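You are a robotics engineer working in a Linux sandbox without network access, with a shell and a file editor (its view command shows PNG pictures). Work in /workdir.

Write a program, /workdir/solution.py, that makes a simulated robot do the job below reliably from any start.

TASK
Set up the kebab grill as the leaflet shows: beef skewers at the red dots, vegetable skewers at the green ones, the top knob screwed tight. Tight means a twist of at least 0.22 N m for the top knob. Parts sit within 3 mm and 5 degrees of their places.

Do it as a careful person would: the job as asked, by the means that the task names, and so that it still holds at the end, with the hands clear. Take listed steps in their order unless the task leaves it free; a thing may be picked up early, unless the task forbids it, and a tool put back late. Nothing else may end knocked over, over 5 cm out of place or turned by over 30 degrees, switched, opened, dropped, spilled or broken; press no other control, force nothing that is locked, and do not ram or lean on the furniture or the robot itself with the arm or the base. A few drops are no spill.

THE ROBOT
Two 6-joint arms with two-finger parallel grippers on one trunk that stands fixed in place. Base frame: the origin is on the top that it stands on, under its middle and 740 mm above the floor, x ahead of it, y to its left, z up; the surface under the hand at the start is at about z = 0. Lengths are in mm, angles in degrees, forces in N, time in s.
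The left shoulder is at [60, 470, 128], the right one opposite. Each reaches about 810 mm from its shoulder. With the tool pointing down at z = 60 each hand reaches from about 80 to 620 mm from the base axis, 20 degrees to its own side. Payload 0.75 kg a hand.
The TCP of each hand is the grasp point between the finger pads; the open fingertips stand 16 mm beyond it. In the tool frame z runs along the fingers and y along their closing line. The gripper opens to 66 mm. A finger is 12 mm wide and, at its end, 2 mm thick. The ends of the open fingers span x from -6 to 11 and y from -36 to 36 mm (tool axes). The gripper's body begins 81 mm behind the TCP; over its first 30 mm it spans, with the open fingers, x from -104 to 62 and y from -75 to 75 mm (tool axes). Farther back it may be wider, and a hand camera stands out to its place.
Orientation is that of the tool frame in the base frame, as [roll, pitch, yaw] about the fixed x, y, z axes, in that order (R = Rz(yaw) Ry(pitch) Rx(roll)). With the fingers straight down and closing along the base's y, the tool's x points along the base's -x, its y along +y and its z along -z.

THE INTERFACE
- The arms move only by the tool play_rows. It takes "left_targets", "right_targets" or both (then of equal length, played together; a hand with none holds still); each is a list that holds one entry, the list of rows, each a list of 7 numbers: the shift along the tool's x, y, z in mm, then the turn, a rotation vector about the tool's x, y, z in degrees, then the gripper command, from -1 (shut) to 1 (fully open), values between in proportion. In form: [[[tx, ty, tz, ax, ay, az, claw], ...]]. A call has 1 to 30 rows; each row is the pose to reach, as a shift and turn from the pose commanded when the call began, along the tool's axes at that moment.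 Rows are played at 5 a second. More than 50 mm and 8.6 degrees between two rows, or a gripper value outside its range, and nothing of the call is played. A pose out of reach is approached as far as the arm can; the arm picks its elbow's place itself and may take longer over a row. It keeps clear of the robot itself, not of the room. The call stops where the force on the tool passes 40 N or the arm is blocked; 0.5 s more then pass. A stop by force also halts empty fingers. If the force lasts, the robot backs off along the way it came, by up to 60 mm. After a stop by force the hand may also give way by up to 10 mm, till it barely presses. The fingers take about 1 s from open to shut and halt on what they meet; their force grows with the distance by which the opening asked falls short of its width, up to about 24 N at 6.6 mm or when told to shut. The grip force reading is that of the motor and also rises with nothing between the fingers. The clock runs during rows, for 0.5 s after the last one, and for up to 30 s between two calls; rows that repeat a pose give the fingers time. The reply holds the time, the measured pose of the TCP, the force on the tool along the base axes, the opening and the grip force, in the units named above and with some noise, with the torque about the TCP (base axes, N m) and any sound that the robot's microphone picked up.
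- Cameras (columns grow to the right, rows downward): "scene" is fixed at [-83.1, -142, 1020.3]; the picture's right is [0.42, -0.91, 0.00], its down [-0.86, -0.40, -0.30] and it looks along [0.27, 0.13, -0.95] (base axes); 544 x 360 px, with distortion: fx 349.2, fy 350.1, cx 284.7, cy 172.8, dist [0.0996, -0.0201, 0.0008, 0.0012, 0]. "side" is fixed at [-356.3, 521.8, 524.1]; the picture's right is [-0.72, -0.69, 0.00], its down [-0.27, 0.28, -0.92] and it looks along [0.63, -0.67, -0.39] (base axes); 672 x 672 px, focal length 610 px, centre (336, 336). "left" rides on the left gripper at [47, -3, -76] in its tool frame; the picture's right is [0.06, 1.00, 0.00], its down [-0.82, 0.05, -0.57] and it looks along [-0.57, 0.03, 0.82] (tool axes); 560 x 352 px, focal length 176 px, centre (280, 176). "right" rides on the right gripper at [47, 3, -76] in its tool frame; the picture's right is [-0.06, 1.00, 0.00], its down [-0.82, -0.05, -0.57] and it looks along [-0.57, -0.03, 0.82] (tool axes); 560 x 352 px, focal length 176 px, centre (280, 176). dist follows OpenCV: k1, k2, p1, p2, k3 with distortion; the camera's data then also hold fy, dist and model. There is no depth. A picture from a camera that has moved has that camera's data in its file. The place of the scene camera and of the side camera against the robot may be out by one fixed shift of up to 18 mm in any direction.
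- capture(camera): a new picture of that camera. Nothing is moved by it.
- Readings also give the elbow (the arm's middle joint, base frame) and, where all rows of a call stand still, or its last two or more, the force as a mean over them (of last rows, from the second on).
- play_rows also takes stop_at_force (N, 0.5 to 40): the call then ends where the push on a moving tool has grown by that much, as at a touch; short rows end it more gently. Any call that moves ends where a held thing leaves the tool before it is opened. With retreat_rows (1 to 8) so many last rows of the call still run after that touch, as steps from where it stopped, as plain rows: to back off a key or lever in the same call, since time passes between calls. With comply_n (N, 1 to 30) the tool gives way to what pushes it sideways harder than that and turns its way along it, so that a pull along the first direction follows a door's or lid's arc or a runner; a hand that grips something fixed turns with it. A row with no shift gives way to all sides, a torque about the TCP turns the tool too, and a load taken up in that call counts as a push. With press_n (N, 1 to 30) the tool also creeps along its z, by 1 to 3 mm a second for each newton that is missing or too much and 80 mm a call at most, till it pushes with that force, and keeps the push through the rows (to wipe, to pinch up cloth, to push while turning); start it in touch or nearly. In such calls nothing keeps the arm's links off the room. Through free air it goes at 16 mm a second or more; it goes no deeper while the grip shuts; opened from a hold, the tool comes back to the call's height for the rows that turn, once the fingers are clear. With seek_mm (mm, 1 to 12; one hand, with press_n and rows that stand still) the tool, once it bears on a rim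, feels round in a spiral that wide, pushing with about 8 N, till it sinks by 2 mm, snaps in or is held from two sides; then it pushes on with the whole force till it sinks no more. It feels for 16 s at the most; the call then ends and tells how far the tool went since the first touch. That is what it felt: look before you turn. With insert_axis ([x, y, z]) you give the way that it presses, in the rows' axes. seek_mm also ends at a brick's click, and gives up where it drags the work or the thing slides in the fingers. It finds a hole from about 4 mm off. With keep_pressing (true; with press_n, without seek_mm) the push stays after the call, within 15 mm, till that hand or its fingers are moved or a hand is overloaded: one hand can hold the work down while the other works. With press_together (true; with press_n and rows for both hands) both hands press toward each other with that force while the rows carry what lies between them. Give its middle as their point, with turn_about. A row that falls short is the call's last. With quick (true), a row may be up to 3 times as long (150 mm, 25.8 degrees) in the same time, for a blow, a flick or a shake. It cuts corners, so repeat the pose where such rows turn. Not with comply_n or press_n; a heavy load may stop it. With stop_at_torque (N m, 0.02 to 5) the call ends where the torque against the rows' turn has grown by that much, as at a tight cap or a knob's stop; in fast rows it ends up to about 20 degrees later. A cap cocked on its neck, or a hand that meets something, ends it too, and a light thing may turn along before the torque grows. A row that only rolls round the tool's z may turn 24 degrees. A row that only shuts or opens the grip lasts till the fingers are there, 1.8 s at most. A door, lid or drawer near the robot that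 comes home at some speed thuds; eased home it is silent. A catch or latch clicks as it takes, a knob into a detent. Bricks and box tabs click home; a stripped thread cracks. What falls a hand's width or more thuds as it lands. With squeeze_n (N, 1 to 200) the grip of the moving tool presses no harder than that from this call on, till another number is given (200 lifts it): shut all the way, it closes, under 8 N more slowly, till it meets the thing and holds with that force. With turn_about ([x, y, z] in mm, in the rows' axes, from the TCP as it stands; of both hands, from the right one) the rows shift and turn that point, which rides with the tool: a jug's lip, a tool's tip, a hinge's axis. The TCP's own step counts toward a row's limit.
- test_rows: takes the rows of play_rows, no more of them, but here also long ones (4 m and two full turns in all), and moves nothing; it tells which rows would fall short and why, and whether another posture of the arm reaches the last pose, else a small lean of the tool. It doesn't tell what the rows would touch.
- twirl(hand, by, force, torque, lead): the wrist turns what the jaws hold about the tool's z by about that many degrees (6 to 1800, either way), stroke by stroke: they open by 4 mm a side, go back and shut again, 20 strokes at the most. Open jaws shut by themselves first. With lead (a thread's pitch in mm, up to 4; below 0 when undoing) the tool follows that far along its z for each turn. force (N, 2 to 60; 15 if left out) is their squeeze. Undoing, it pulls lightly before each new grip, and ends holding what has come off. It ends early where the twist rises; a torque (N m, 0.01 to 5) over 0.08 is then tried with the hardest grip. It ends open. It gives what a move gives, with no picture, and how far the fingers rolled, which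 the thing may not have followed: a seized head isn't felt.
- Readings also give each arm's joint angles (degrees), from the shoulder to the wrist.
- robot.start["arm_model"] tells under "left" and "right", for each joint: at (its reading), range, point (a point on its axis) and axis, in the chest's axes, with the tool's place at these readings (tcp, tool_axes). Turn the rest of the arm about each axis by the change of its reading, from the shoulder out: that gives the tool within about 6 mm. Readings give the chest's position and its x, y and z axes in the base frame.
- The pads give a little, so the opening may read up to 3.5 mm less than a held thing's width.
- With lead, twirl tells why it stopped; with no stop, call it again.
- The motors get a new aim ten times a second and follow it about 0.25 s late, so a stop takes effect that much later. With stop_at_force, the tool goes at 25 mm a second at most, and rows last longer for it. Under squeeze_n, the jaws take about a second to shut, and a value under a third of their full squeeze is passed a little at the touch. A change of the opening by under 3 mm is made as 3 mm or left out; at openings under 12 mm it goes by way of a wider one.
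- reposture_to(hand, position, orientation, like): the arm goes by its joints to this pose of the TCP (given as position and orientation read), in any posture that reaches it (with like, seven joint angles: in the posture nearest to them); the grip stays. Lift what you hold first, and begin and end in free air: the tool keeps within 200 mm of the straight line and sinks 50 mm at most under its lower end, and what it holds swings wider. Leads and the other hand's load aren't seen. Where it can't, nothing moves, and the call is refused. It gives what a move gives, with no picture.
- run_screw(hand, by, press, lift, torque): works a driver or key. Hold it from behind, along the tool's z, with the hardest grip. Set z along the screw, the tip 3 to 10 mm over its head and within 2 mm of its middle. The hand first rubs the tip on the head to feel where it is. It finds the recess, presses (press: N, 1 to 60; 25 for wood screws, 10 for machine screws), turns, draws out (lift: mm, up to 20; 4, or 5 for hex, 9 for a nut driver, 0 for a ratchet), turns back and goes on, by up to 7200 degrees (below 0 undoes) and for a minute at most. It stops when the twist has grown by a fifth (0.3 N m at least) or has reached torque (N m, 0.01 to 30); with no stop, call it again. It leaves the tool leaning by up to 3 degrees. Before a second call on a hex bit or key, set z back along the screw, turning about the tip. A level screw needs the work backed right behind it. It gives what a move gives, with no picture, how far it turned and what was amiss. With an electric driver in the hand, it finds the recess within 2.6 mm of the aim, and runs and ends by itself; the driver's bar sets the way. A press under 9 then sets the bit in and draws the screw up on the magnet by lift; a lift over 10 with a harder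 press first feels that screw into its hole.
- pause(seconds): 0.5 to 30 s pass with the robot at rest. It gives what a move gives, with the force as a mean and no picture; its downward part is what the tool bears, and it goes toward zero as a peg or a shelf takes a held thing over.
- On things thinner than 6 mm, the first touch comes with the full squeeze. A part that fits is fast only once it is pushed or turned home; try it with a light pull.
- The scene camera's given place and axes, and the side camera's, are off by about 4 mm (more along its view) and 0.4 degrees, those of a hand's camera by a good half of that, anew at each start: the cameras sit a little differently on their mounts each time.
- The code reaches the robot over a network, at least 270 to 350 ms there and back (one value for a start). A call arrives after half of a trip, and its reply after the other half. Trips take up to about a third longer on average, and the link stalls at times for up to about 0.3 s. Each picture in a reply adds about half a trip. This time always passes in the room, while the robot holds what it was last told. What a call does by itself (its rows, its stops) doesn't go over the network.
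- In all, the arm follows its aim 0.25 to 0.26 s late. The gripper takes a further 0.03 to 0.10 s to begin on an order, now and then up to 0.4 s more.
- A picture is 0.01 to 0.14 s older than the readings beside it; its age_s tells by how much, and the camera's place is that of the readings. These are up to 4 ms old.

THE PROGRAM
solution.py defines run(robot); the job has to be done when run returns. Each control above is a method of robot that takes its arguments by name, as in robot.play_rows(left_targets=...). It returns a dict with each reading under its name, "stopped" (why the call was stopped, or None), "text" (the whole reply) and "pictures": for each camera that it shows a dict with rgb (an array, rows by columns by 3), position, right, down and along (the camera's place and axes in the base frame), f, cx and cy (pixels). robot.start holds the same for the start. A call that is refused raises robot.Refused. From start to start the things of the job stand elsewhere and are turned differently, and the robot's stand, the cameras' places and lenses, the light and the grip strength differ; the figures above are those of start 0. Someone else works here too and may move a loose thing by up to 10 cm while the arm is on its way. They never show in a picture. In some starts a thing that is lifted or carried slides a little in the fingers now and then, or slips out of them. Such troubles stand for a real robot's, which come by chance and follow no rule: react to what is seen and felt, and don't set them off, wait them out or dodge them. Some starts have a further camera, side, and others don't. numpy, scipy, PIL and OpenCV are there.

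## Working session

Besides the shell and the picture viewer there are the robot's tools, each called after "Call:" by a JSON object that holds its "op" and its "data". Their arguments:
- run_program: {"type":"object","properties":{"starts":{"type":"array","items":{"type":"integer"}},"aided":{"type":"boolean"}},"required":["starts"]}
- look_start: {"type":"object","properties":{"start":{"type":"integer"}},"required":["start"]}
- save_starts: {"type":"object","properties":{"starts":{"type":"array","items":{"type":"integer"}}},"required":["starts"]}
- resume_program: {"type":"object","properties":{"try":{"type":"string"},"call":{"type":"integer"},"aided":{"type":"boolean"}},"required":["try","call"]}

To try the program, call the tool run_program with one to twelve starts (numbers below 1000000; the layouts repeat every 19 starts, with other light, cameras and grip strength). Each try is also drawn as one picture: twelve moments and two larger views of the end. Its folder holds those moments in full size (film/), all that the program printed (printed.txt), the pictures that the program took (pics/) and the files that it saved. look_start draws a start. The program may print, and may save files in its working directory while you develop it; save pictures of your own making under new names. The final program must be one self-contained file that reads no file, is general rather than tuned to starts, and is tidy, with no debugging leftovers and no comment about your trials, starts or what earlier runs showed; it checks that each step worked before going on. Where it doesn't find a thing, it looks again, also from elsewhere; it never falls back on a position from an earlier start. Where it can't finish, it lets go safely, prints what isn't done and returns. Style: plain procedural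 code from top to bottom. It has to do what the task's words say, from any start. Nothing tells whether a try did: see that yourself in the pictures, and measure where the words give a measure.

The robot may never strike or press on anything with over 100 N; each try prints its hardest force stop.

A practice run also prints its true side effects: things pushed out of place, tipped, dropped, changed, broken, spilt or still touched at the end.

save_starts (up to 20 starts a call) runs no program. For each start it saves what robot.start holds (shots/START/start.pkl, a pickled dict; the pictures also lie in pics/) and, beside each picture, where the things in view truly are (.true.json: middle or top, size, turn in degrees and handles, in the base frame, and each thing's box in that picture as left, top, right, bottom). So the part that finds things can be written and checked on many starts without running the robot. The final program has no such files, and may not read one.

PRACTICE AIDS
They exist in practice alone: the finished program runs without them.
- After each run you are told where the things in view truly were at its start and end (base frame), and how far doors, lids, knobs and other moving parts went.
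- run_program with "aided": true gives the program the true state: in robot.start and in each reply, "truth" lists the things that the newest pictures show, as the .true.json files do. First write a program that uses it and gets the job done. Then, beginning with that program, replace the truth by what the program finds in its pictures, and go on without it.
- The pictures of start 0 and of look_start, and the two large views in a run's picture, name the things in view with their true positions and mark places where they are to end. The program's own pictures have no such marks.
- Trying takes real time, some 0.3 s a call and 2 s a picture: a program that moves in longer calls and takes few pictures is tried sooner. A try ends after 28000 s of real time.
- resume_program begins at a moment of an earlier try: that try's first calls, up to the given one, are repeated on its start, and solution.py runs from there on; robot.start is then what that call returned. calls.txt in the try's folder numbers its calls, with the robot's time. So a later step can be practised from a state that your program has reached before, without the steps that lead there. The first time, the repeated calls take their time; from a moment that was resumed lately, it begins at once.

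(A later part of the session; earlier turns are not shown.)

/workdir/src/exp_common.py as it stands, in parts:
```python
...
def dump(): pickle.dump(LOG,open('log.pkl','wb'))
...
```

```bash
cd /workdir && sed -n 2000,2280p solution.py
```

```text
# ---------------------------------------------------------------- screwing the knob down

PITCH, TIGHT = 1.25, 0.33


def knob_poses(G, a, z):
    return seat_of("knob", None) @ frame(polar(0, a, z), turn(2, a)) @ G


def stroke_lengths(h, G, skip):
    """By how many steps the arm can turn the knob clockwise from each of the azimuths."""
    T = knob_poses(G, AZIMUTHS, 0)
    q = ik(h, T)
    fits = (room_for(h, np.stack([T, raised(T, -10)]), 48, skip).min(0) > 9) & (np.abs(q - np.roll(q, 1, 0)).max(1) < 0.6)
    return [max(int(np.argmin(np.r_[np.roll(fits[::-1], k + 1)[:30], False])) - 1, 0) for k in range(len(fits))]


def knob_height(h, z):
    """The knob's height over its seat in a new picture, or None if it isn't seen near that height."""
    seat = seat_of("knob", None)
    T, share = locate([look(h)], "knob", np.array([raised(seat, z + dz) for dz in (0, -3, 3)]), 2, 2.0)
    return T[2, 3] - seat[2, 3] if share > 0.42 else None


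def tighten(h, part, G, high, z):
    """Turns the knob on in small steps, reading the twist beyond that of the open hand; True once it is tight."""
    twists = []
    for k, a in enumerate(high - rad(np.arange(3, 49, 3))):
        if k == 3:
            set_grip(h, 0)
            check_hold(h, part)
        play(h, [ik(h, knob_poses(G, a, z))] * 3)
        twists.append(bot["reply"][h + "_moment"][2])
        net = np.array(twists[3:]) - np.median(twists[:3])
        if len(net) > 1 and net[-2:].min() > TIGHT:
            return True
    return np.median(net[-6:]) > 0.25


def screw_down(part):
    """Turns the knob down the stud, stroke by stroke, till it is tight."""
    ways = [(h, grasp_pose("knob", rad(tilt), 0)) for h in HANDS for tilt in (20, 28)]
    lengths = np.array([stroke_lengths(h, G, [part["name"]]) for h, G in ways])
    i, k = np.unravel_index(np.argmax(lengths - np.array([0, 2, 0, 2])[:, None]), lengths.shape)
    (h, G), high, low = ways[i], AZIMUTHS[k], AZIMUTHS[k] - lengths[i, k] * AZIMUTHS[1]
    a, z, drop = (high + low) / 2, part["T"][2, 3] - seat_of("knob", None)[2, 3], PITCH * (high - low) / (2 * np.pi)
    bot["busy"] = h, part
    park(OTHER[h])
    set_grip(h, 52)
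    if high - low < rad(50) or not travel(h, ik(h, knob_poses(G, a, z) @ frame([0, 0, -BACK]))):
        trouble("there is no way back to the knob")
    z = knob_height(h, z)
    if z is None:
        trouble("the knob isn't on the stud")
    glide(h, knob_poses(G, a, z), 0.3)
    stiff = False
    for stroke in range(int(14 * PITCH / drop)):
        follow(h, ik(h, knob_poses(G, np.linspace(a, high, 60), z)), 1.15)
        settle(h, (0, 0, 8), 1.5, 2)
        seen = knob_height(h, z) if stiff or stroke % 4 == 3 else None
        z = z if seen is None else (z + seen) / 2
        if stiff and tighten(h, part, G, high, z):
            break
        if not stiff:
            set_grip(h, 0)
            check_hold(h, part)
        start = high - stiff * rad(48)
        stiff = follow(h, ik(h, knob_poses(G, np.linspace(start, low, 60), np.linspace(z, z - drop, 60))), 1.0, stop_at_torque=0.2)
        a = low + wrap(bearing((inv(knob_poses(G, low, 0) @ inv(G)) @ arms[h]["T"] @ inv(G))[:3, 0]) - (high - low) / 2) + (high - low) / 2
        z = max(z - drop * (high - a) / (high - low), -10)
        set_grip(h, 46)
        if stiff:
            renew_aim(h)
    else:
        trouble("the knob doesn't get tight")
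    set_grip(h, 50, 2)
    glide(h, fk(h, arms[h]["goal"]) @ frame([0, 0, -BACK]), 0.3)
    if z > -3.5:
        trouble("the knob is stuck high on the stud")
    part["tight"] = True


# ---------------------------------------------------------------- after a trouble

def rests_at(part, spots, tilt):
    """The poses, turned every way, at which the held part touches the table at the spots when it is tilted about the closing line."""
    kind = part["kind"]
    R = Rotation.from_rotvec(tilt * unit(part["grasp"][:3, 1] * [1, 1, 0])).as_matrix()
    height = max(min(r, 14 if kind in SKEWERS else r) * abs(np.sin(tilt)) - foot * np.cos(tilt) for r, foot, _ in SHAPES[kind])
    rest = frame(UP * (grill["T"][2, 3] + height + 1) - R[:, 2] * [1, 1, 0] * SHAPES[kind][-1][2] / 2, R)
    return (frame(spots)[:, None] @ frame(R=turn(2, AZIMUTHS[::2])) @ rest).reshape(-1, 4, 4)


def room_to_return(kind, seats):
    """The room that a hand would have to take a lying part from these poses in its usual way."""
    grasps = [grasp_pose(kind, rad(max(GRASPS[kind][4])), roll, bearing(-seats[0, 2, :3])) for roll in (0, np.pi)]
    return np.max([room_to_set(h, GRASPS[kind][2:4], seats @ G, LIFT) for h in HANDS for G in grasps], 0)


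def put_down(h, part):
    """Puts the held part on a free piece of the table, as upright as the arm can; a long one that can't stand is laid down."""
    kind, G = part["kind"], part["grasp"]
    spots = GRID[::8, ::8].reshape(-1, 3)
    spots = spots[(spots[:, 0] > 100) & (spots[:, 0] < 460) & (np.abs(spots[:, 1]) < 320)]
    worth = np.minimum(gap_to_posts(spots[:, None] + 5 * UP, 0, np.vstack(list(posts.values()))), size_of(kind) + 55) - 0.05 * np.abs(spots[:, 1])
    worth += dice.uniform(0, 12, len(spots)) - 0.4 * np.maximum(norm(spots - SHOULDER[h], axis=1) - 540, 0)
    spots = spots[np.argsort(-worth)]
    tilts = [90, 78, 66, 50] if kind in SKEWERS else [0, 90, 75] if kind == "guard" else [0, 20, 40, 60, 90]
    for some, tilt in [(some, s * rad(a)) for some in (spots[:14], spots[14:260:5]) for a in tilts for s in (1, -1) if a or s > 0]:
        seats = rests_at(part, some, tilt)
        fits = np.minimum(room_to_set(h, part["jaws"], seats @ G, 50), clearance(h, ik(h, raised(seats @ G, 20)))) > 7
        if fits.any():
            lying = rests_at(part, some, np.sign(tilt) * np.pi / 2)[fits]
            again = np.minimum(room_to_return(kind, lying), 12) if abs(tilt) > 1.1 else np.zeros(fits.sum())
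            seats = seats[fits][again > again.max() - 2]
            seat = seats[bring(h, part, seats, 50)]
            sink(h, part, seat, 0)
            return release(h, part)
    trouble("there is no room to put the %s down" % kind)


def free_hand(h, part):
    """Puts down what the hand still holds, and takes both hands away; gives the pose at which the part was last had."""
    arm = arms[h]
    posts.pop("sweep", None)
    beware()
    last = held_pose(h, part) if len(arm["load"]) else part["T"]
    if len(arm["load"]) and holding(h, part):
        lift(h, part)
        park(OTHER[h])
        put_down(h, part)
        last = part["T"]
    arm["load"] = NOTHING
    posts.pop(part["name"], None)
    (width, spare), part["jaws"] = part["jaws"], GRASPS[part["kind"]][2:4]
    if arm["opening"] < width + 6:
        set_grip(h, width + 0.75 * spare)
    for away in (lambda T: T @ frame([0, 0, -BACK]), lambda T: raised(T, 90)):
        T = fk(h, arm["goal"])
        gaps = clearance(h, line(h, T, away(T)))
        if gaps.min() > min(gaps[0], 8) - 3:
            glide(h, away(T))
    beware(on_table(last[:3, 3]), [130, 130, min(SHAPES[part["kind"]][-1][2] + 15, max(arm["T"][2, 3] - 40, 20))])
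    for hand in (h, OTHER[h]):
        park(hand)
    beware()
    return last


def recover(h, part):
    """Frees the hand and finds the part again, which may have been moved, have fallen, or have slid into its place."""
    kind = part["kind"]
    note_loose(part)
    held = len(arms[h]["load"]) > 0
    last, B = free_hand(h, part), grill["T"]
    if norm((last - B)[:2, 3]) < RIM:
        find_base(h)
        last = grill["T"] @ inv(B) @ last
    if "slot" in part:
        beware(bot["rack"], [190, 190, 205])
        note_rack([look("scene")] + look_round(bot["rack"][:3, 3] + 110 * UP, 130, (230, 400)), 140)
        beware()
        last = part["T"]
    if held:
        part["let go at"] = last
    lasts = [last] + [T for T in [part.get("let go at", last)] if norm((T - last)[:2, 3]) > 40]
    near = [k for k in free_places(kind) if any(norm((T - seat_of(kind, k))[:2, 3]) < 20 for T in lasts)]
    guesses = [part["T"][None]] * int(norm((last - part["T"])[:2, 3]) < 20 and not any(on_seat(part, k, 30) for k in near))
    guesses += [above_seat(kind, seat_of(kind, k)) for k in near]
    find_again(part, [apply(T, [0, 0, SHAPES[kind][-1][2] / 2]) * [1, 1, 0] for T in lasts], guesses)
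    if norm((part["T"] - last)[:2, 3]) > 20 or not upright(part["T"]):
        part.pop("slot", None)
    x, y, z = apply(part["T"], PINCHES[kind][0][0] * UP)
    mark_clutter(x, 55 * (y > 310 and z < 50))
    if kind == "guard" and not upright(part["T"]):
        ends = part["T"], part["T"] @ frame([0, 0, SHAPES[kind][0][2]], turn(0, np.pi))
        part["T"] = max(ends, key=lambda T: choose_move([dict(part, T=T)], [None])[-1])
    for place in free_places(kind):
        if sits_well(part, place) or kind == "knob" and on_seat(dict(part, T=raised(part["T"], 5)), place):
            note_placed(part, place)


def move_aside(part):
    """Takes a part in any way that it can be had, and puts it on a free piece of the table."""
    h, G = choose_pinch(part)
    bot["busy"] = h, part
    approach(h, part, G)
    grip(h, part, G)
    recover(h, part)


# ---------------------------------------------------------------- the job

STEPS = {"collar": [None], "guard": [None], "cup": range(6), SKEWERS[0]: (1, 3, 5), SKEWERS[1]: (0, 2, 4), "star": [None], "knob": [None]}


def the(kind):
    return next(p for p in parts if p["kind"] == kind)


def free_places(kind):
    return [k for k in STEPS[kind] if not any(p["kind"] == kind and p["placed"] and p["place"] == k for p in parts)]


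def still_to_do():
    return [kind for kind in STEPS for _ in free_places(kind)] + ["tightening"] * (not any(p.get("tight") for p in parts))


def do_step(kind):
    """Sets one part of that kind, or brings one nearer to being set."""
    if kind == "tightening":
        return screw_down(the("knob"))
    loose, places = [p for p in parts if p["kind"] == kind and not p["placed"]], free_places(kind)
    # An unseen guard is tall enough to be in the arms' way, so it is looked for before all else.
    for missing in ["guard"] * all(p["kind"] != "guard" for p in parts) + [kind] * (not loose):
        bot["busy"] = HANDS[0], add_part(missing, on_table([280, 0]))
        parts[-1]["unseen"] = True
        trouble("a %s is still to be found" % missing)
    astray = [(p, k) for p in loose for k in places if norm((p["T"] - seat_of(kind, k))[:2, 3]) < 35]
    if kind == "star" and astray:
        return move_aside(loose[0])
    if kind == "star" and not handles_ready():
        return None
    if kind == "knob" and not the("star")["checked"]:
        return check_rings(the("star"))
    if kind == "knob" and not star_is_true(the("star")):
        return true_star(the("star"))
    place, part, h, G, room = choose_move([astray[0][0]], [astray[0][1]]) if astray else choose_move(loose, places)
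    bot["busy"] = h, part
    return mount(h, part, G, place) if room > 2 else move_aside(part)


def assemble():
    """Does the leaflet's steps in their order, and recovers from a limited number of troubles."""
    troubles = 0
    for _ in range(90):
        if not still_to_do() or troubles > 20:
            return
        try:
            if bot["busy"]:
                recover(*bot["busy"])
            bot["busy"] = None
            do_step(still_to_do()[0])
            bot["busy"] = None
        except (RuntimeError, ValueError) as why:
            print("Trying again:", why)
            beware()
            troubles += 1


def finish():
    """Leaves both hands empty and clear; a part that can't be put on the table is lowered till it rests on something."""
    for _ in range(2):
        try:
            if bot["busy"]:
                free_hand(*bot["busy"])
            for h in HANDS:
                park(h)
            return
        except RuntimeError as why:
            print("While clearing up:", why)
        for h in [h for h in HANDS if len(arms[h]["load"])]:
            follow(h, line(h, arms[h]["T"], raised(arms[h]["T"], 10 - arms[h]["T"][2, 3])), 0.2, stop_at_force=12)
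            set_grip(h, FULL, 3)
            arms[h]["load"] = NOTHING


def run(robot):
    wake(robot)
    try:
        stand_clear()
        survey()
        assemble()
    except Exception as why:
        print("Stopped:", why)
    finish()
    print("Not done: " + ", ".join(still_to_do()) if still_to_do() else "The grill is set up and its knob is tight.")
```

```bash
cd /workdir && cat strip.py | head -30; python - <<'EOF'
import re
s=open('/workdir/strip.py').read()
print('normalise' in s)
EOF
cat > tidy.py <<'EOF'
import re,ast
s=open('/workdir/solution.py').read()
t=re.sub(r'\n+(# -{20,} )',r'\n\n\n\1',s)
t=re.sub(r'\n{4,}','\n\n\n',t).rstrip('\n')+'\n'
assert ast.dump(ast.parse(s))==ast.dump(ast.parse(t))
open('/workdir/solution.py','w').write(t)
EOF
python tidy.py && python -c "import solution; print(solution.run)" && grep -n -E "open\(|log\(\"|log\('|checkpoint|truth|pickle|import " solution.py; md5sum solution.py; cp solution.py bak/final_024.py
```

```text
import re, glob, ast, sys
head = open('src/0_head.txt').read() if glob.glob('src/0_head.txt') else ''
src = head + ''.join(open(f).read() for f in sorted(glob.glob('src/[a-h]_*.py')))
out = ''.join(l for l in src.splitlines(True) if not re.match(r'\s*(log|checkpoint)\(', l))
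tree = ast.parse(out)
open(sys.argv[1], 'w').write(out)
# leftovers
loads = {n.id for n in ast.walk(tree) if isinstance(n, ast.Name) and isinstance(n.ctx, ast.Load)}
for n in tree.body:
    if isinstance(n, ast.FunctionDef) and n.name not in loads: print('unused function', n.name)
    if isinstance(n, ast.Assign):
        for m in ast.walk(n):
            if isinstance(m, ast.Name) and isinstance(m.ctx, ast.Store) and m.id not in loads: print('unused global', m.id)
import builtins
glob_names = {m.id for n in tree.body if not isinstance(n, ast.FunctionDef) for m in ast.walk(n) if isinstance(m, ast.Name) and isinstance(m.ctx, ast.Store)}
glob_names |= {n.name for n in tree.body if isinstance(n, ast.FunctionDef)} | {(a.asname or a.name) for n in tree.body if isinstance(n, (ast.Import, ast.ImportFrom)) for a in n.names} | set(dir(builtins))
for f in tree.body:
    if isinstance(f, ast.FunctionDef):
        st = {m.id for m in ast.walk(f) if isinstance(m, ast.Name) and isinstance(m.ctx, ast.Store)}
        ar = {a.arg for m in ast.walk(f) if isinstance(m, ast.arguments) for a in m.args + m.kwonlyargs + [x for x in (m.vararg, m.kwarg) if x]}
        ar |= {m.name for m in ast.walk(f) if isinstance(m, ast.ExceptHandler) and m.name} | {m.name for m in ast.walk(f) if isinstance(m, ast.FunctionDef) and m is not f}
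        ld = {m.id for m in ast.walk(f) if isinstance(m, ast.Name) and isinstance(m.ctx, ast.Load)}
        u = (st | ar) - ld - {'_'}
        if u: print('unused in', f.name, u)
        u = ld - st - ar - glob_names
        if u: print('UNDEFINED in', f.name, u)
print(len(out.splitlines()), 'lines; longest', max(map(len, out.splitlines())), '; >150:', sum(len(l) > 150 for l in out.splitlines()))
False
<function run at 0x7f08d23751c0>
6:import numpy as np
7:import cv2
8:from scipy import ndimage
9:from scipy.optimize import least_squares
10:from scipy.spatial.transform import Rotation
dd913a6200d7d4af055fe94a6b196079  solution.py
```

Call:
{"op": "run_program", "data": {"starts": [1029,1030,1031,1032,1033,1034,1035,1036,1037,1038,1039,1040], "aided": false}}

```text
start 1029: the program ran to its end; ended at 1479 s after 647 calls; force stops 0; side effects: none; picture: runs/024_start1029/film.png
truly, at the start (base frame, mm): kebab grill base middle [318.0, 8.0, 127.0], turned -85.0 degrees; heater collar middle [478.0, -206.0, 10.0], turned 13.0 degrees; heater guard middle [482.0, -19.0, 82.0], turned -56.0 degrees; drip cup middle [111.0, -77.0, 21.0], turned -13.0 degrees; beef skewer middle [279.0, 244.0, 107.0], turned -78.0 degrees; drip cup middle [245.0, -186.0, 21.0], turned 157.0 degrees; vegetable skewer middle [292.0, 184.0, 107.0], turned -78.0 degrees; drip cup middle [117.0, -224.0, 21.0], turned 157.0 degrees; beef skewer middle [353.0, 197.0, 107.0], turned -78.0 degrees; drip cup middle [272.0, -323.0, 21.0], turned -37.0 degrees; vegetable skewer middle [339.0, 258.0, 107.0], turned -78.0 degrees; drip cup middle [383.0, -167.0, 21.0], turned -105.0 degrees; beef skewer middle [400.0, 271.0, 107.0], turned -78.0 degrees; drip cup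 middle [400.0, -361.0, 21.0], turned 105.0 degrees; vegetable skewer middle [413.0, 211.0, 107.0], turned -78.0 degrees; top star middle [581.0, 139.0, 8.0], turned 177.0 degrees
truly, at the end (base frame, mm): kebab grill base middle [318.0, 8.0, 127.0], turned -85.0 degrees; heater collar middle [318.0, 8.0, 55.0], turned 56.0 degrees; heater guard middle [318.0, 9.0, 139.0], turned -62.0 degrees; drip cup middle [342.0, 63.0, 66.0], turned 5.0 degrees; beef skewer middle [343.0, 64.0, 155.0], turned -86.0 degrees; drip cup middle [292.0, -47.0, 66.0], turned 30.0 degrees; vegetable skewer middle [294.0, -46.0, 155.0], turned -82.0 degrees; drip cup middle [377.0, 14.0, 66.0], turned 41.0 degrees; beef skewer middle [258.0, 1.0, 155.0], turned -92.0 degrees; drip cup middle [283.0, 58.0, 66.0], turned 97.0 degrees; vegetable skewer middle [380.0, 13.0, 155.0], turned -171.0 degrees; drip cup middle [352.0, -41.0, 66.0], turned -117.0 degrees; beef skewer middle [354.0, -43.0, 155.0], turned -21.0 degrees; drip cup middle [258.0, 3.0, 66.0], turned -113.0 degrees; vegetable skewer middle [284.0, 55.0, 155.0], turned -102.0 degrees; top star middle [318.0, 7.0, 230.0], turned 153.0 degrees
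Trying again: the cup isn't where it was
The grill is set up and its knob is tight.

start 1030: the program ran to its end; ended at 1458 s after 570 calls; force stops 0; side effects: none; picture: runs/024_start1030/film.png
truly, at the start (base frame, mm): kebab grill base middle [270.0, 70.0, 127.0], turned -168.0 degrees; heater collar middle [428.0, -203.0, 10.0], turned -94.0 degrees; heater guard middle [188.0, -127.0, 82.0], turned -88.0 degrees; drip cup middle [211.0, -194.0, 21.0], turned 174.0 degrees; beef skewer middle [207.0, 339.0, 107.0], turned -109.0 degrees; drip cup middle [324.0, -112.0, 21.0], turned -78.0 degrees; vegetable skewer middle [187.0, 280.0, 107.0], turned -109.0 degrees; drip cup middle [381.0, -313.0, 21.0], turned 174.0 degrees; beef skewer middle [246.0, 260.0, 107.0], turned -109.0 degrees; drip cup middle [263.0, -325.0, 21.0], turned 105.0 degrees; vegetable skewer middle [266.0, 319.0, 107.0], turned -109.0 degrees; drip cup middle [155.0, -325.0, 21.0], turned 77.0 degrees; beef skewer middle [325.0, 299.0, 107.0], turned -109.0 degrees; drip cup middle [304.0, -189.0, 21.0], turned -83.0 degrees; vegetable skewer middle [305.0, 240.0, 107.0], turned -109.0 degrees; top star middle [541.0, 252.0, 8.0], turned -63.0 degrees
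truly, at the end (base frame, mm): kebab grill base middle [270.0, 69.0, 127.0], turned -168.0 degrees; heater collar middle [270.0, 69.0, 55.0], turned 1.0 degrees; heater guard middle [270.0, 70.0, 139.0], turned -66.0 degrees; drip cup middle [315.0, 109.0, 66.0], turned 101.0 degrees; beef skewer middle [225.0, 27.0, 155.0], turned -177.0 degrees; drip cup middle [257.0, 128.0, 66.0], turned -68.0 degrees; vegetable skewer middle [214.0, 86.0, 155.0], turned -135.0 degrees; drip cup middle [282.0, 10.0, 66.0], turned 75.0 degrees; beef skewer middle [329.0, 51.0, 155.0], turned -107.0 degrees; drip cup middle [327.0, 51.0, 66.0], turned 42.0 degrees; vegetable skewer middle [314.0, 110.0, 155.0], turned -110.0 degrees; drip cup middle [226.0, 30.0, 66.0], turned -103.0 degrees; beef skewer middle [256.0, 126.0, 155.0], turned -116.0 degrees; drip cup middle [213.0, 88.0, 66.0], turned 55.0 degrees; vegetable skewer middle [284.0, 9.0, 155.0], turned -155.0 degrees; top star middle [270.0, 68.0, 230.0], turned -109.0 degrees
The grill is set up and its knob is tight.

start 1031: the program ran to its end; ended at 1448 s after 598 calls; force stops 0; side effects: none; picture: runs/024_start1031/film.png
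truly, at the start (base frame, mm): kebab grill base middle [273.0, -16.0, 127.0], turned -93.0 degrees; heater collar middle [452.0, -255.0, 10.0], turned -86.0 degrees; heater guard middle [456.0, -38.0, 82.0], turned 142.0 degrees; drip cup middle [202.0, -194.0, 21.0], turned 65.0 degrees; beef skewer middle [316.0, 215.0, 107.0], turned -62.0 degrees; drip cup middle [174.0, -292.0, 21.0], turned 10.0 degrees; vegetable skewer middle [345.0, 161.0, 107.0], turned -62.0 degrees; drip cup middle [290.0, -184.0, 21.0], turned -98.0 degrees; beef skewer middle [399.0, 189.0, 107.0], turned -62.0 degrees; drip cup middle [318.0, -268.0, 21.0], turned -103.0 degrees; vegetable skewer middle [371.0, 244.0, 107.0], turned -62.0 degrees; drip cup middle [378.0, -172.0, 21.0], turned -99.0 degrees; beef skewer middle [425.0, 273.0, 107.0], turned -62.0 degrees; drip cup middle [246.0, -275.0, 21.0], turned -91.0 degrees; vegetable skewer middle [454.0, 218.0, 107.0], turned -62.0 degrees; top star middle [604.0, 172.0, 8.0], turned 64.0 degrees
truly, at the end (base frame, mm): kebab grill base middle [273.0, -15.0, 127.0], turned -94.0 degrees; heater collar middle [273.0, -16.0, 55.0], turned -99.0 degrees; heater guard middle [274.0, -17.0, 139.0], turned 130.0 degrees; drip cup middle [306.0, 35.0, 66.0], turned -22.0 degrees; beef skewer middle [305.0, 36.0, 155.0], turned -72.0 degrees; drip cup middle [333.0, -19.0, 66.0], turned -64.0 degrees; vegetable skewer middle [245.0, 38.0, 155.0], turned -80.0 degrees; drip cup middle [299.0, -69.0, 66.0], turned -122.0 degrees; beef skewer middle [213.0, -13.0, 155.0], turned -95.0 degrees; drip cup middle [246.0, 38.0, 66.0], turned 7.0 degrees; vegetable skewer middle [241.0, -66.0, 155.0], turned -79.0 degrees; drip cup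 middle [214.0, -11.0, 66.0], turned 57.0 degrees; beef skewer middle [301.0, -68.0, 155.0], turned -24.0 degrees; drip cup middle [239.0, -65.0, 66.0], turned 58.0 degrees; vegetable skewer middle [335.0, -18.0, 155.0], turned -108.0 degrees; top star middle [273.0, -15.0, 230.0], turned 25.0 degrees
The grill is set up and its knob is tight.

start 1032: the program ran to its end; ended at 1496 s after 613 calls; force stops 0; side effects: none; picture: runs/024_start1032/film.png
truly, at the start (base frame, mm): kebab grill base middle [238.0, 12.0, 127.0], turned -67.0 degrees; heater collar middle [480.0, -215.0, 10.0], turned -90.0 degrees; heater guard middle [493.0, -16.0, 82.0], turned 40.0 degrees; drip cup middle [126.0, -256.0, 21.0], turned -46.0 degrees; beef skewer middle [210.0, 255.0, 107.0], turned -71.0 degrees; drip cup middle [409.0, -351.0, 21.0], turned 89.0 degrees; vegetable skewer middle [230.0, 197.0, 107.0], turned -71.0 degrees; drip cup middle [260.0, -203.0, 21.0], turned -116.0 degrees; beef skewer middle [289.0, 217.0, 107.0], turned -71.0 degrees; drip cup middle [219.0, -289.0, 21.0], turned 5.0 degrees; vegetable skewer middle [269.0, 276.0, 107.0], turned -71.0 degrees; drip cup middle [369.0, -183.0, 21.0], turned -116.0 degrees; beef skewer middle [327.0, 296.0, 107.0], turned -71.0 degrees; drip cup middle [344.0, -276.0, 21.0], turned 7.0 degrees; vegetable skewer middle [348.0, 238.0, 107.0], turned -71.0 degrees; top star middle [563.0, 196.0, 8.0], turned 11.0 degrees
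truly, at the end (base frame, mm): kebab grill base middle [238.0, 12.0, 127.0], turned -67.0 degrees; heater collar middle [239.0, 12.0, 55.0], turned 15.0 degrees; heater guard middle [239.0, 12.0, 139.0], turned 51.0 degrees; drip cup middle [245.0, 72.0, 66.0], turned -126.0 degrees; beef skewer middle [287.0, -23.0, 155.0], turned -109.0 degrees; drip cup middle [286.0, -24.0, 66.0], turned 26.0 degrees; vegetable skewer middle [232.0, -49.0, 155.0], turned -118.0 degrees; drip cup middle [190.0, 48.0, 66.0], turned 7.0 degrees; beef skewer middle [183.0, -14.0, 155.0], turned -77.0 degrees; drip cup middle [293.0, 36.0, 66.0], turned -61.0 degrees; vegetable skewer middle [188.0, 46.0, 155.0], turned -117.0 degrees; drip cup middle [231.0, -48.0, 66.0], turned 140.0 degrees; beef skewer middle [244.0, 70.0, 155.0], turned -80.0 degrees; drip cup middle [183.0, -12.0, 66.0], turned -172.0 degrees; vegetable skewer middle [291.0, 35.0, 155.0], turned -76.0 degrees; top star middle [237.0, 11.0, 230.0], turned -8.0 degrees
The grill is set up and its knob is tight.

start 1033: the program ran to its end; ended at 1521 s after 619 calls; force stops 0; side effects: none; picture: runs/024_start1033/film.png
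truly, at the start (base frame, mm): kebab grill base middle [310.0, 40.0, 127.0], turned -90.0 degrees; heater collar middle [290.0, -339.0, 10.0], turned -53.0 degrees; heater guard middle [442.0, 299.0, 82.0], turned -63.0 degrees; drip cup middle [117.0, -117.0, 21.0], turned -73.0 degrees; beef skewer middle [211.0, 311.0, 107.0], turned -97.0 degrees; drip cup middle [205.0, -116.0, 21.0], turned -91.0 degrees; vegetable skewer middle [204.0, 250.0, 107.0], turned -97.0 degrees; drip cup middle [109.0, 29.0, 21.0], turned 163.0 degrees; beef skewer middle [265.0, 242.0, 107.0], turned -97.0 degrees; drip cup middle [312.0, -242.0, 21.0], turned -156.0 degrees; vegetable skewer middle [273.0, 304.0, 107.0], turned -97.0 degrees; drip cup middle [378.0, -141.0, 21.0], turned -111.0 degrees; beef skewer middle [334.0, 297.0, 107.0], turned -97.0 degrees; drip cup middle [406.0, -305.0, 21.0], turned 108.0 degrees; vegetable skewer middle [327.0, 235.0, 107.0], turned -97.0 degrees; top star middle [500.0, 135.0, 8.0], turned -90.0 degrees
truly, at the end (base frame, mm): kebab grill base middle [310.0, 40.0, 127.0], turned -90.0 degrees; heater collar middle [310.0, 40.0, 55.0], turned -129.0 degrees; heater guard middle [309.0, 40.0, 139.0], turned -161.0 degrees; drip cup middle [370.0, 41.0, 66.0], turned -109.0 degrees; beef skewer middle [252.0, 40.0, 155.0], turned -167.0 degrees; drip cup middle [280.0, 92.0, 66.0], turned -61.0 degrees; vegetable skewer middle [278.0, 93.0, 155.0], turned -49.0 degrees; drip cup middle [340.0, 92.0, 66.0], turned -122.0 degrees; beef skewer middle [338.0, 93.0, 155.0], turned -111.0 degrees; drip cup middle [280.0, -11.0, 66.0], turned -3.0 degrees; vegetable skewer middle [369.0, 42.0, 155.0], turned -45.0 degrees; drip cup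 middle [250.0, 41.0, 66.0], turned -114.0 degrees; beef skewer middle [342.0, -10.0, 155.0], turned -26.0 degrees; drip cup middle [340.0, -12.0, 66.0], turned 2.0 degrees; vegetable skewer middle [280.0, -13.0, 155.0], turned -177.0 degrees; top star middle [310.0, 41.0, 230.0], turned -90.0 degrees
Trying again: the cup isn't where it was
The grill is set up and its knob is tight.

start 1034: the program ran to its end; ended at 1405 s after 583 calls; force stops 0; side effects: none; picture: runs/024_start1034/film.png
truly, at the start (base frame, mm): kebab grill base middle [248.0, 83.0, 127.0], turned -97.0 degrees; heater collar middle [406.0, -207.0, 10.0], turned -102.0 degrees; heater guard middle [432.0, 15.0, 82.0], turned -5.0 degrees; drip cup middle [212.0, -200.0, 21.0], turned -9.0 degrees; beef skewer middle [232.0, 303.0, 107.0], turned -82.0 degrees; drip cup middle [4.0, -106.0, 21.0], turned -95.0 degrees; vegetable skewer middle [240.0, 241.0, 107.0], turned -82.0 degrees; drip cup middle [103.0, -118.0, 21.0], turned -83.0 degrees; beef skewer middle [301.0, 250.0, 107.0], turned -82.0 degrees; drip cup middle [171.0, -314.0, 21.0], turned 31.0 degrees; vegetable skewer middle [293.0, 311.0, 107.0], turned -82.0 degrees; drip cup middle [409.0, -122.0, 21.0], turned -67.0 degrees; beef skewer middle [354.0, 320.0, 107.0], turned -82.0 degrees; drip cup middle [297.0, -258.0, 21.0], turned -46.0 degrees; vegetable skewer middle [363.0, 258.0, 107.0], turned -82.0 degrees; top star middle [536.0, 169.0, 8.0], turned -21.0 degrees
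truly, at the end (base frame, mm): kebab grill base middle [248.0, 83.0, 127.0], turned -97.0 degrees; heater collar middle [249.0, 84.0, 55.0], turned -113.0 degrees; heater guard middle [249.0, 84.0, 139.0], turned -42.0 degrees; drip cup middle [224.0, 139.0, 66.0], turned 21.0 degrees; beef skewer middle [188.0, 89.0, 155.0], turned -21.0 degrees; drip cup middle [212.0, 35.0, 66.0], turned -127.0 degrees; vegetable skewer middle [214.0, 34.0, 155.0], turned -98.0 degrees; drip cup middle [284.0, 132.0, 66.0], turned -126.0 degrees; beef skewer middle [273.0, 27.0, 155.0], turned -59.0 degrees; drip cup middle [308.0, 77.0, 66.0], turned -78.0 degrees; vegetable skewer middle [223.0, 138.0, 155.0], turned -58.0 degrees; drip cup middle [271.0, 29.0, 66.0], turned -66.0 degrees; beef skewer middle [282.0, 130.0, 155.0], turned -89.0 degrees; drip cup middle [188.0, 91.0, 66.0], turned 93.0 degrees; vegetable skewer middle [308.0, 78.0, 155.0], turned -105.0 degrees; top star middle [248.0, 82.0, 230.0], turned -38.0 degrees
The grill is set up and its knob is tight.

start 1035: the program ran to its end; ended at 1674 s after 713 calls; force stops 0; side effects: none; picture: runs/024_start1035/film.png
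truly, at the start (base frame, mm): kebab grill base middle [289.0, 22.0, 127.0], turned -76.0 degrees; heater collar middle [174.0, -372.0, 10.0], turned 105.0 degrees; heater guard middle [469.0, -67.0, 82.0], turned -32.0 degrees; drip cup middle [136.0, -150.0, 21.0], turned 179.0 degrees; beef skewer middle [276.0, 251.0, 107.0], turned -92.0 degrees; drip cup middle [444.0, -381.0, 21.0], turned 137.0 degrees; vegetable skewer middle [274.0, 189.0, 107.0], turned -92.0 degrees; drip cup middle [427.0, -265.0, 21.0], turned -142.0 degrees; beef skewer middle [336.0, 186.0, 107.0], turned -92.0 degrees; drip cup middle [190.0, -247.0, 21.0], turned -134.0 degrees; vegetable skewer middle [338.0, 248.0, 107.0], turned -92.0 degrees; drip cup middle [298.0, -159.0, 21.0], turned -66.0 degrees; beef skewer middle [400.0, 246.0, 107.0], turned -92.0 degrees; drip cup middle [325.0, -268.0, 21.0], turned 61.0 degrees; vegetable skewer middle [398.0, 184.0, 107.0], turned -92.0 degrees; top star middle [580.0, 189.0, 8.0], turned 139.0 degrees
truly, at the end (base frame, mm): kebab grill base middle [289.0, 22.0, 127.0], turned -76.0 degrees; heater collar middle [289.0, 22.0, 55.0], turned -94.0 degrees; heater guard middle [288.0, 21.0, 139.0], turned -1.0 degrees; drip cup middle [306.0, 79.0, 66.0], turned 95.0 degrees; beef skewer middle [332.0, -20.0, 155.0], turned -85.0 degrees; drip cup middle [230.0, 8.0, 66.0], turned -129.0 degrees; vegetable skewer middle [274.0, -37.0, 155.0], turned -128.0 degrees; drip cup middle [273.0, -36.0, 66.0], turned 14.0 degrees; beef skewer middle [233.0, 7.0, 155.0], turned -74.0 degrees; drip cup middle [248.0, 65.0, 66.0], turned -34.0 degrees; vegetable skewer middle [348.0, 38.0, 155.0], turned -117.0 degrees; drip cup middle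 [348.0, 36.0, 66.0], turned -175.0 degrees; beef skewer middle [304.0, 80.0, 155.0], turned -97.0 degrees; drip cup middle [330.0, -21.0, 66.0], turned -46.0 degrees; vegetable skewer middle [248.0, 63.0, 155.0], turned -114.0 degrees; top star middle [289.0, 22.0, 230.0], turned 103.0 degrees
Trying again: a move was stopped in row 8 (left hand): the held thing left the tool; the commanded pose is now the measured one
The grill is set up and its knob is tight.

start 1036: the program ran to its end; ended at 1498 s after 618 calls; force stops 0; side effects: none; picture: runs/024_start1036/film.png
truly, at the start (base frame, mm): kebab grill base middle [245.0, 89.0, 127.0], turned -13.0 degrees; heater collar middle [421.0, -227.0, 10.0], turned -10.0 degrees; heater guard middle [361.0, -98.0, 82.0], turned -91.0 degrees; drip cup middle [124.0, -99.0, 21.0], turned 14.0 degrees; beef skewer middle [225.0, 319.0, 107.0], turned -88.0 degrees; drip cup middle [243.0, -270.0, 21.0], turned 23.0 degrees; vegetable skewer middle [227.0, 257.0, 107.0], turned -88.0 degrees; drip cup middle [339.0, -255.0, 21.0], turned -118.0 degrees; beef skewer middle [289.0, 259.0, 107.0], turned -88.0 degrees; drip cup middle [212.0, -109.0, 21.0], turned -102.0 degrees; vegetable skewer middle [287.0, 321.0, 107.0], turned -88.0 degrees; drip cup middle [77.0, -269.0, 21.0], turned -7.0 degrees; beef skewer middle [349.0, 323.0, 107.0], turned -88.0 degrees; drip cup middle [319.0, -175.0, 21.0], turned 94.0 degrees; vegetable skewer middle [351.0, 261.0, 107.0], turned -88.0 degrees; top star middle [542.0, 222.0, 8.0], turned 164.0 degrees
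truly, at the end (base frame, mm): kebab grill base middle [245.0, 89.0, 127.0], turned -13.0 degrees; heater collar middle [245.0, 88.0, 55.0], turned -7.0 degrees; heater guard middle [246.0, 88.0, 139.0], turned -125.0 degrees; drip cup middle [303.0, 106.0, 66.0], turned 20.0 degrees; beef skewer middle [231.0, 28.0, 155.0], turned -172.0 degrees; drip cup middle [188.0, 71.0, 66.0], turned -161.0 degrees; vegetable skewer middle [188.0, 70.0, 155.0], turned -120.0 degrees; drip cup middle [232.0, 30.0, 66.0], turned 137.0 degrees; beef skewer middle [201.0, 129.0, 155.0], turned -118.0 degrees; drip cup middle [259.0, 147.0, 66.0], turned 173.0 degrees; vegetable skewer middle [259.0, 148.0, 155.0], turned 164.0 degrees; drip cup middle [288.0, 47.0, 66.0], turned -134.0 degrees; beef skewer middle [301.0, 105.0, 155.0], turned -90.0 degrees; drip cup middle [201.0, 130.0, 66.0], turned 148.0 degrees; vegetable skewer middle [287.0, 49.0, 155.0], turned -84.0 degrees; top star middle [245.0, 88.0, 230.0], turned 105.0 degrees
The grill is set up and its knob is tight.

start 1037: the program ran to its end; ended at 1612 s after 670 calls; force stops 0; side effects: none; picture: runs/024_start1037/film.png
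truly, at the start (base frame, mm): kebab grill base middle [280.0, 12.0, 127.0], turned -83.0 degrees; heater collar middle [481.0, -182.0, 10.0], turned -87.0 degrees; heater guard middle [477.0, 11.0, 82.0], turned -92.0 degrees; drip cup middle [408.0, -182.0, 21.0], turned 91.0 degrees; beef skewer middle [286.0, 323.0, 107.0], turned -93.0 degrees; drip cup middle [118.0, -172.0, 21.0], turned 137.0 degrees; vegetable skewer middle [282.0, 261.0, 107.0], turned -93.0 degrees; drip cup middle [204.0, 209.0, 21.0], turned 12.0 degrees; beef skewer middle [344.0, 258.0, 107.0], turned -93.0 degrees; drip cup middle [308.0, -231.0, 21.0], turned 146.0 degrees; vegetable skewer middle [348.0, 320.0, 107.0], turned -93.0 degrees; drip cup middle [316.0, -328.0, 21.0], turned 11.0 degrees; beef skewer middle [409.0, 316.0, 107.0], turned -93.0 degrees; drip cup middle [142.0, -309.0, 21.0], turned -132.0 degrees; vegetable skewer middle [406.0, 254.0, 107.0], turned -93.0 degrees; top star middle [553.0, 167.0, 8.0], turned -114.0 degrees
truly, at the end (base frame, mm): kebab grill base middle [280.0, 12.0, 127.0], turned -83.0 degrees; heater collar middle [280.0, 12.0, 55.0], turned -22.0 degrees; heater guard middle [280.0, 12.0, 139.0], turned -82.0 degrees; drip cup middle [316.0, -35.0, 66.0], turned -22.0 degrees; beef skewer middle [301.0, 66.0, 155.0], turned -130.0 degrees; drip cup middle [339.0, 20.0, 66.0], turned 93.0 degrees; vegetable skewer middle [337.0, 20.0, 155.0], turned 161.0 degrees; drip cup middle [303.0, 68.0, 66.0], turned 130.0 degrees; beef skewer middle [220.0, 3.0, 155.0], turned -141.0 degrees; drip cup middle [256.0, -43.0, 66.0], turned 45.0 degrees; vegetable skewer middle [242.0, 59.0, 155.0], turned -159.0 degrees; drip cup middle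 [244.0, 61.0, 66.0], turned 139.0 degrees; beef skewer middle [318.0, -36.0, 155.0], turned -147.0 degrees; drip cup middle [219.0, 5.0, 66.0], turned -49.0 degrees; vegetable skewer middle [258.0, -44.0, 155.0], turned -162.0 degrees; top star middle [280.0, 12.0, 230.0], turned -144.0 degrees
Trying again: a move was stopped in row 8 (left hand): the held thing left the tool; the commanded pose is now the measured one
The grill is set up and its knob is tight.

start 1038: the program ran to its end; ended at 1639 s after 717 calls; force stops 0; side effects: none; picture: runs/024_start1038/film.png
truly, at the start (base frame, mm): kebab grill base middle [310.0, -10.0, 127.0], turned -90.0 degrees; heater collar middle [452.0, -262.0, 10.0], turned -44.0 degrees; heater guard middle [580.0, 194.0, 82.0], turned -126.0 degrees; drip cup middle [216.0, -212.0, 21.0], turned -111.0 degrees; beef skewer middle [221.0, 270.0, 107.0], turned -102.0 degrees; drip cup middle [327.0, -277.0, 21.0], turned 165.0 degrees; vegetable skewer middle [208.0, 209.0, 107.0], turned -102.0 degrees; drip cup middle [291.0, -171.0, 21.0], turned 1.0 degrees; beef skewer middle [269.0, 196.0, 107.0], turned -102.0 degrees; drip cup middle [42.0, -184.0, 21.0], turned -64.0 degrees; vegetable skewer middle [282.0, 257.0, 107.0], turned -102.0 degrees; drip cup middle [157.0, -81.0, 21.0], turned -154.0 degrees; beef skewer middle [343.0, 244.0, 107.0], turned -102.0 degrees; drip cup middle [225.0, -374.0, 21.0], turned 157.0 degrees; vegetable skewer middle [330.0, 183.0, 107.0], turned -102.0 degrees; top star middle [511.0, 77.0, 8.0], turned -89.0 degrees
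truly, at the end (base frame, mm): kebab grill base middle [310.0, -10.0, 127.0], turned -90.0 degrees; heater collar middle [310.0, -9.0, 55.0], turned 83.0 degrees; heater guard middle [309.0, -9.0, 139.0], turned 179.0 degrees; drip cup middle [370.0, -9.0, 66.0], turned 173.0 degrees; beef skewer middle [341.0, 44.0, 155.0], turned -18.0 degrees; drip cup middle [279.0, 42.0, 66.0], turned -74.0 degrees; vegetable skewer middle [278.0, 43.0, 155.0], turned -130.0 degrees; drip cup middle [280.0, -62.0, 66.0], turned -57.0 degrees; beef skewer middle [250.0, -12.0, 155.0], turned -137.0 degrees; drip cup middle [340.0, 43.0, 66.0], turned -128.0 degrees; vegetable skewer middle [372.0, -10.0, 155.0], turned -35.0 degrees; drip cup middle [251.0, -10.0, 66.0], turned -118.0 degrees; beef skewer middle [340.0, -61.0, 155.0], turned -42.0 degrees; drip cup middle [340.0, -62.0, 66.0], turned 66.0 degrees; vegetable skewer middle [281.0, -61.0, 155.0], turned 171.0 degrees; top star middle [310.0, -11.0, 230.0], turned -152.0 degrees
Trying again: a move was stopped in row 8 (right hand): the held thing left the tool; the commanded pose is now the measured one
Trying again: a move was stopped in row 8 (right hand): the held thing left the tool; the commanded pose is now the measured one
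Trying again: the knob isn't where it was
Trying again: the knob isn't where it was
The grill is set up and its knob is tight.

start 1039: the program ran to its end; ended at 1512 s after 628 calls; force stops 0; side effects: none; picture: runs/024_start1039/film.png
truly, at the start (base frame, mm): kebab grill base middle [316.0, 28.0, 127.0], turned 180.0 degrees; heater collar middle [474.0, -73.0, 10.0], turned -4.0 degrees; heater guard middle [555.0, 60.0, 82.0], turned -125.0 degrees; drip cup middle [144.0, -208.0, 21.0], turned -122.0 degrees; beef skewer middle [204.0, 233.0, 107.0], turned -63.0 degrees; drip cup middle [163.0, -308.0, 21.0], turned 19.0 degrees; vegetable skewer middle [232.0, 178.0, 107.0], turned -63.0 degrees; drip cup middle [265.0, -192.0, 21.0], turned 104.0 degrees; beef skewer middle [287.0, 206.0, 107.0], turned -63.0 degrees; drip cup middle [102.0, -16.0, 21.0], turned 135.0 degrees; vegetable skewer middle [259.0, 261.0, 107.0], turned -63.0 degrees; drip cup middle [434.0, -235.0, 21.0], turned 154.0 degrees; beef skewer middle [314.0, 290.0, 107.0], turned -63.0 degrees; drip cup middle [250.0, -313.0, 21.0], turned -116.0 degrees; vegetable skewer middle [343.0, 234.0, 107.0], turned -63.0 degrees; top star middle [549.0, 226.0, 8.0], turned -5.0 degrees
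truly, at the end (base frame, mm): kebab grill base middle [316.0, 28.0, 127.0], turned 180.0 degrees; heater collar middle [316.0, 28.0, 55.0], turned 51.0 degrees; heater guard middle [315.0, 29.0, 139.0], turned -156.0 degrees; drip cup middle [316.0, 88.0, 66.0], turned -170.0 degrees; beef skewer middle [265.0, -4.0, 155.0], turned -99.0 degrees; drip cup middle [264.0, 59.0, 66.0], turned 152.0 degrees; vegetable skewer middle [318.0, -34.0, 155.0], turned -83.0 degrees; drip cup middle [316.0, -32.0, 66.0], turned -12.0 degrees; beef skewer middle [314.0, 86.0, 155.0], turned -73.0 degrees; drip cup middle [368.0, 58.0, 66.0], turned -149.0 degrees; vegetable skewer middle [263.0, 56.0, 155.0], turned 11.0 degrees; drip cup middle [264.0, -1.0, 66.0], turned -88.0 degrees; beef skewer middle [369.0, -1.0, 155.0], turned 1.0 degrees; drip cup middle [368.0, -3.0, 66.0], turned 151.0 degrees; vegetable skewer middle [366.0, 56.0, 155.0], turned -66.0 degrees; top star middle [316.0, 27.0, 230.0], turned -120.0 degrees
The grill is set up and its knob is tight.

start 1040: the program ran to its end; ended at 1671 s after 702 calls; force stops 0; side effects: none; picture: runs/024_start1040/film.png
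truly, at the start (base frame, mm): kebab grill base middle [279.0, 21.0, 127.0], turned -103.0 degrees; heater collar middle [306.0, -158.0, 10.0], turned -9.0 degrees; heater guard middle [419.0, -174.0, 82.0], turned -44.0 degrees; drip cup middle [154.0, -267.0, 21.0], turned -20.0 degrees; beef skewer middle [243.0, 254.0, 107.0], turned -79.0 degrees; drip cup middle [273.0, -255.0, 21.0], turned -26.0 degrees; vegetable skewer middle [254.0, 193.0, 107.0], turned -79.0 degrees; drip cup middle [105.0, -78.0, 21.0], turned 68.0 degrees; beef skewer middle [315.0, 204.0, 107.0], turned -79.0 degrees; drip cup middle [319.0, -365.0, 21.0], turned 51.0 degrees; vegetable skewer middle [304.0, 265.0, 107.0], turned -79.0 degrees; drip cup middle [444.0, -262.0, 21.0], turned 30.0 degrees; beef skewer middle [365.0, 276.0, 107.0], turned -79.0 degrees; drip cup middle [460.0, -37.0, 21.0], turned 171.0 degrees; vegetable skewer middle [376.0, 215.0, 107.0], turned -79.0 degrees; top star middle [521.0, 170.0, 8.0], turned 106.0 degrees
truly, at the end (base frame, mm): kebab grill base middle [279.0, 21.0, 127.0], turned -103.0 degrees; heater collar middle [279.0, 20.0, 55.0], turned 20.0 degrees; heater guard middle [279.0, 19.0, 139.0], turned 33.0 degrees; drip cup middle [337.0, 8.0, 66.0], turned -133.0 degrees; beef skewer middle [219.0, 33.0, 155.0], turned -108.0 degrees; drip cup middle [238.0, -24.0, 66.0], turned 113.0 degrees; vegetable skewer middle [260.0, 76.0, 155.0], turned -128.0 degrees; drip cup middle [261.0, 79.0, 66.0], turned -109.0 degrees; beef skewer middle [298.0, -38.0, 155.0], turned -72.0 degrees; drip cup middle [221.0, 34.0, 66.0], turned -133.0 degrees; vegetable skewer middle [240.0, -24.0, 155.0], turned -25.0 degrees; drip cup middle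 [296.0, -36.0, 66.0], turned -73.0 degrees; beef skewer middle [318.0, 63.0, 155.0], turned -84.0 degrees; drip cup middle [320.0, 65.0, 66.0], turned 80.0 degrees; vegetable skewer middle [340.0, 6.0, 155.0], turned -122.0 degrees; top star middle [279.0, 20.0, 230.0], turned 77.0 degrees
The grill is set up and its knob is tight.
```

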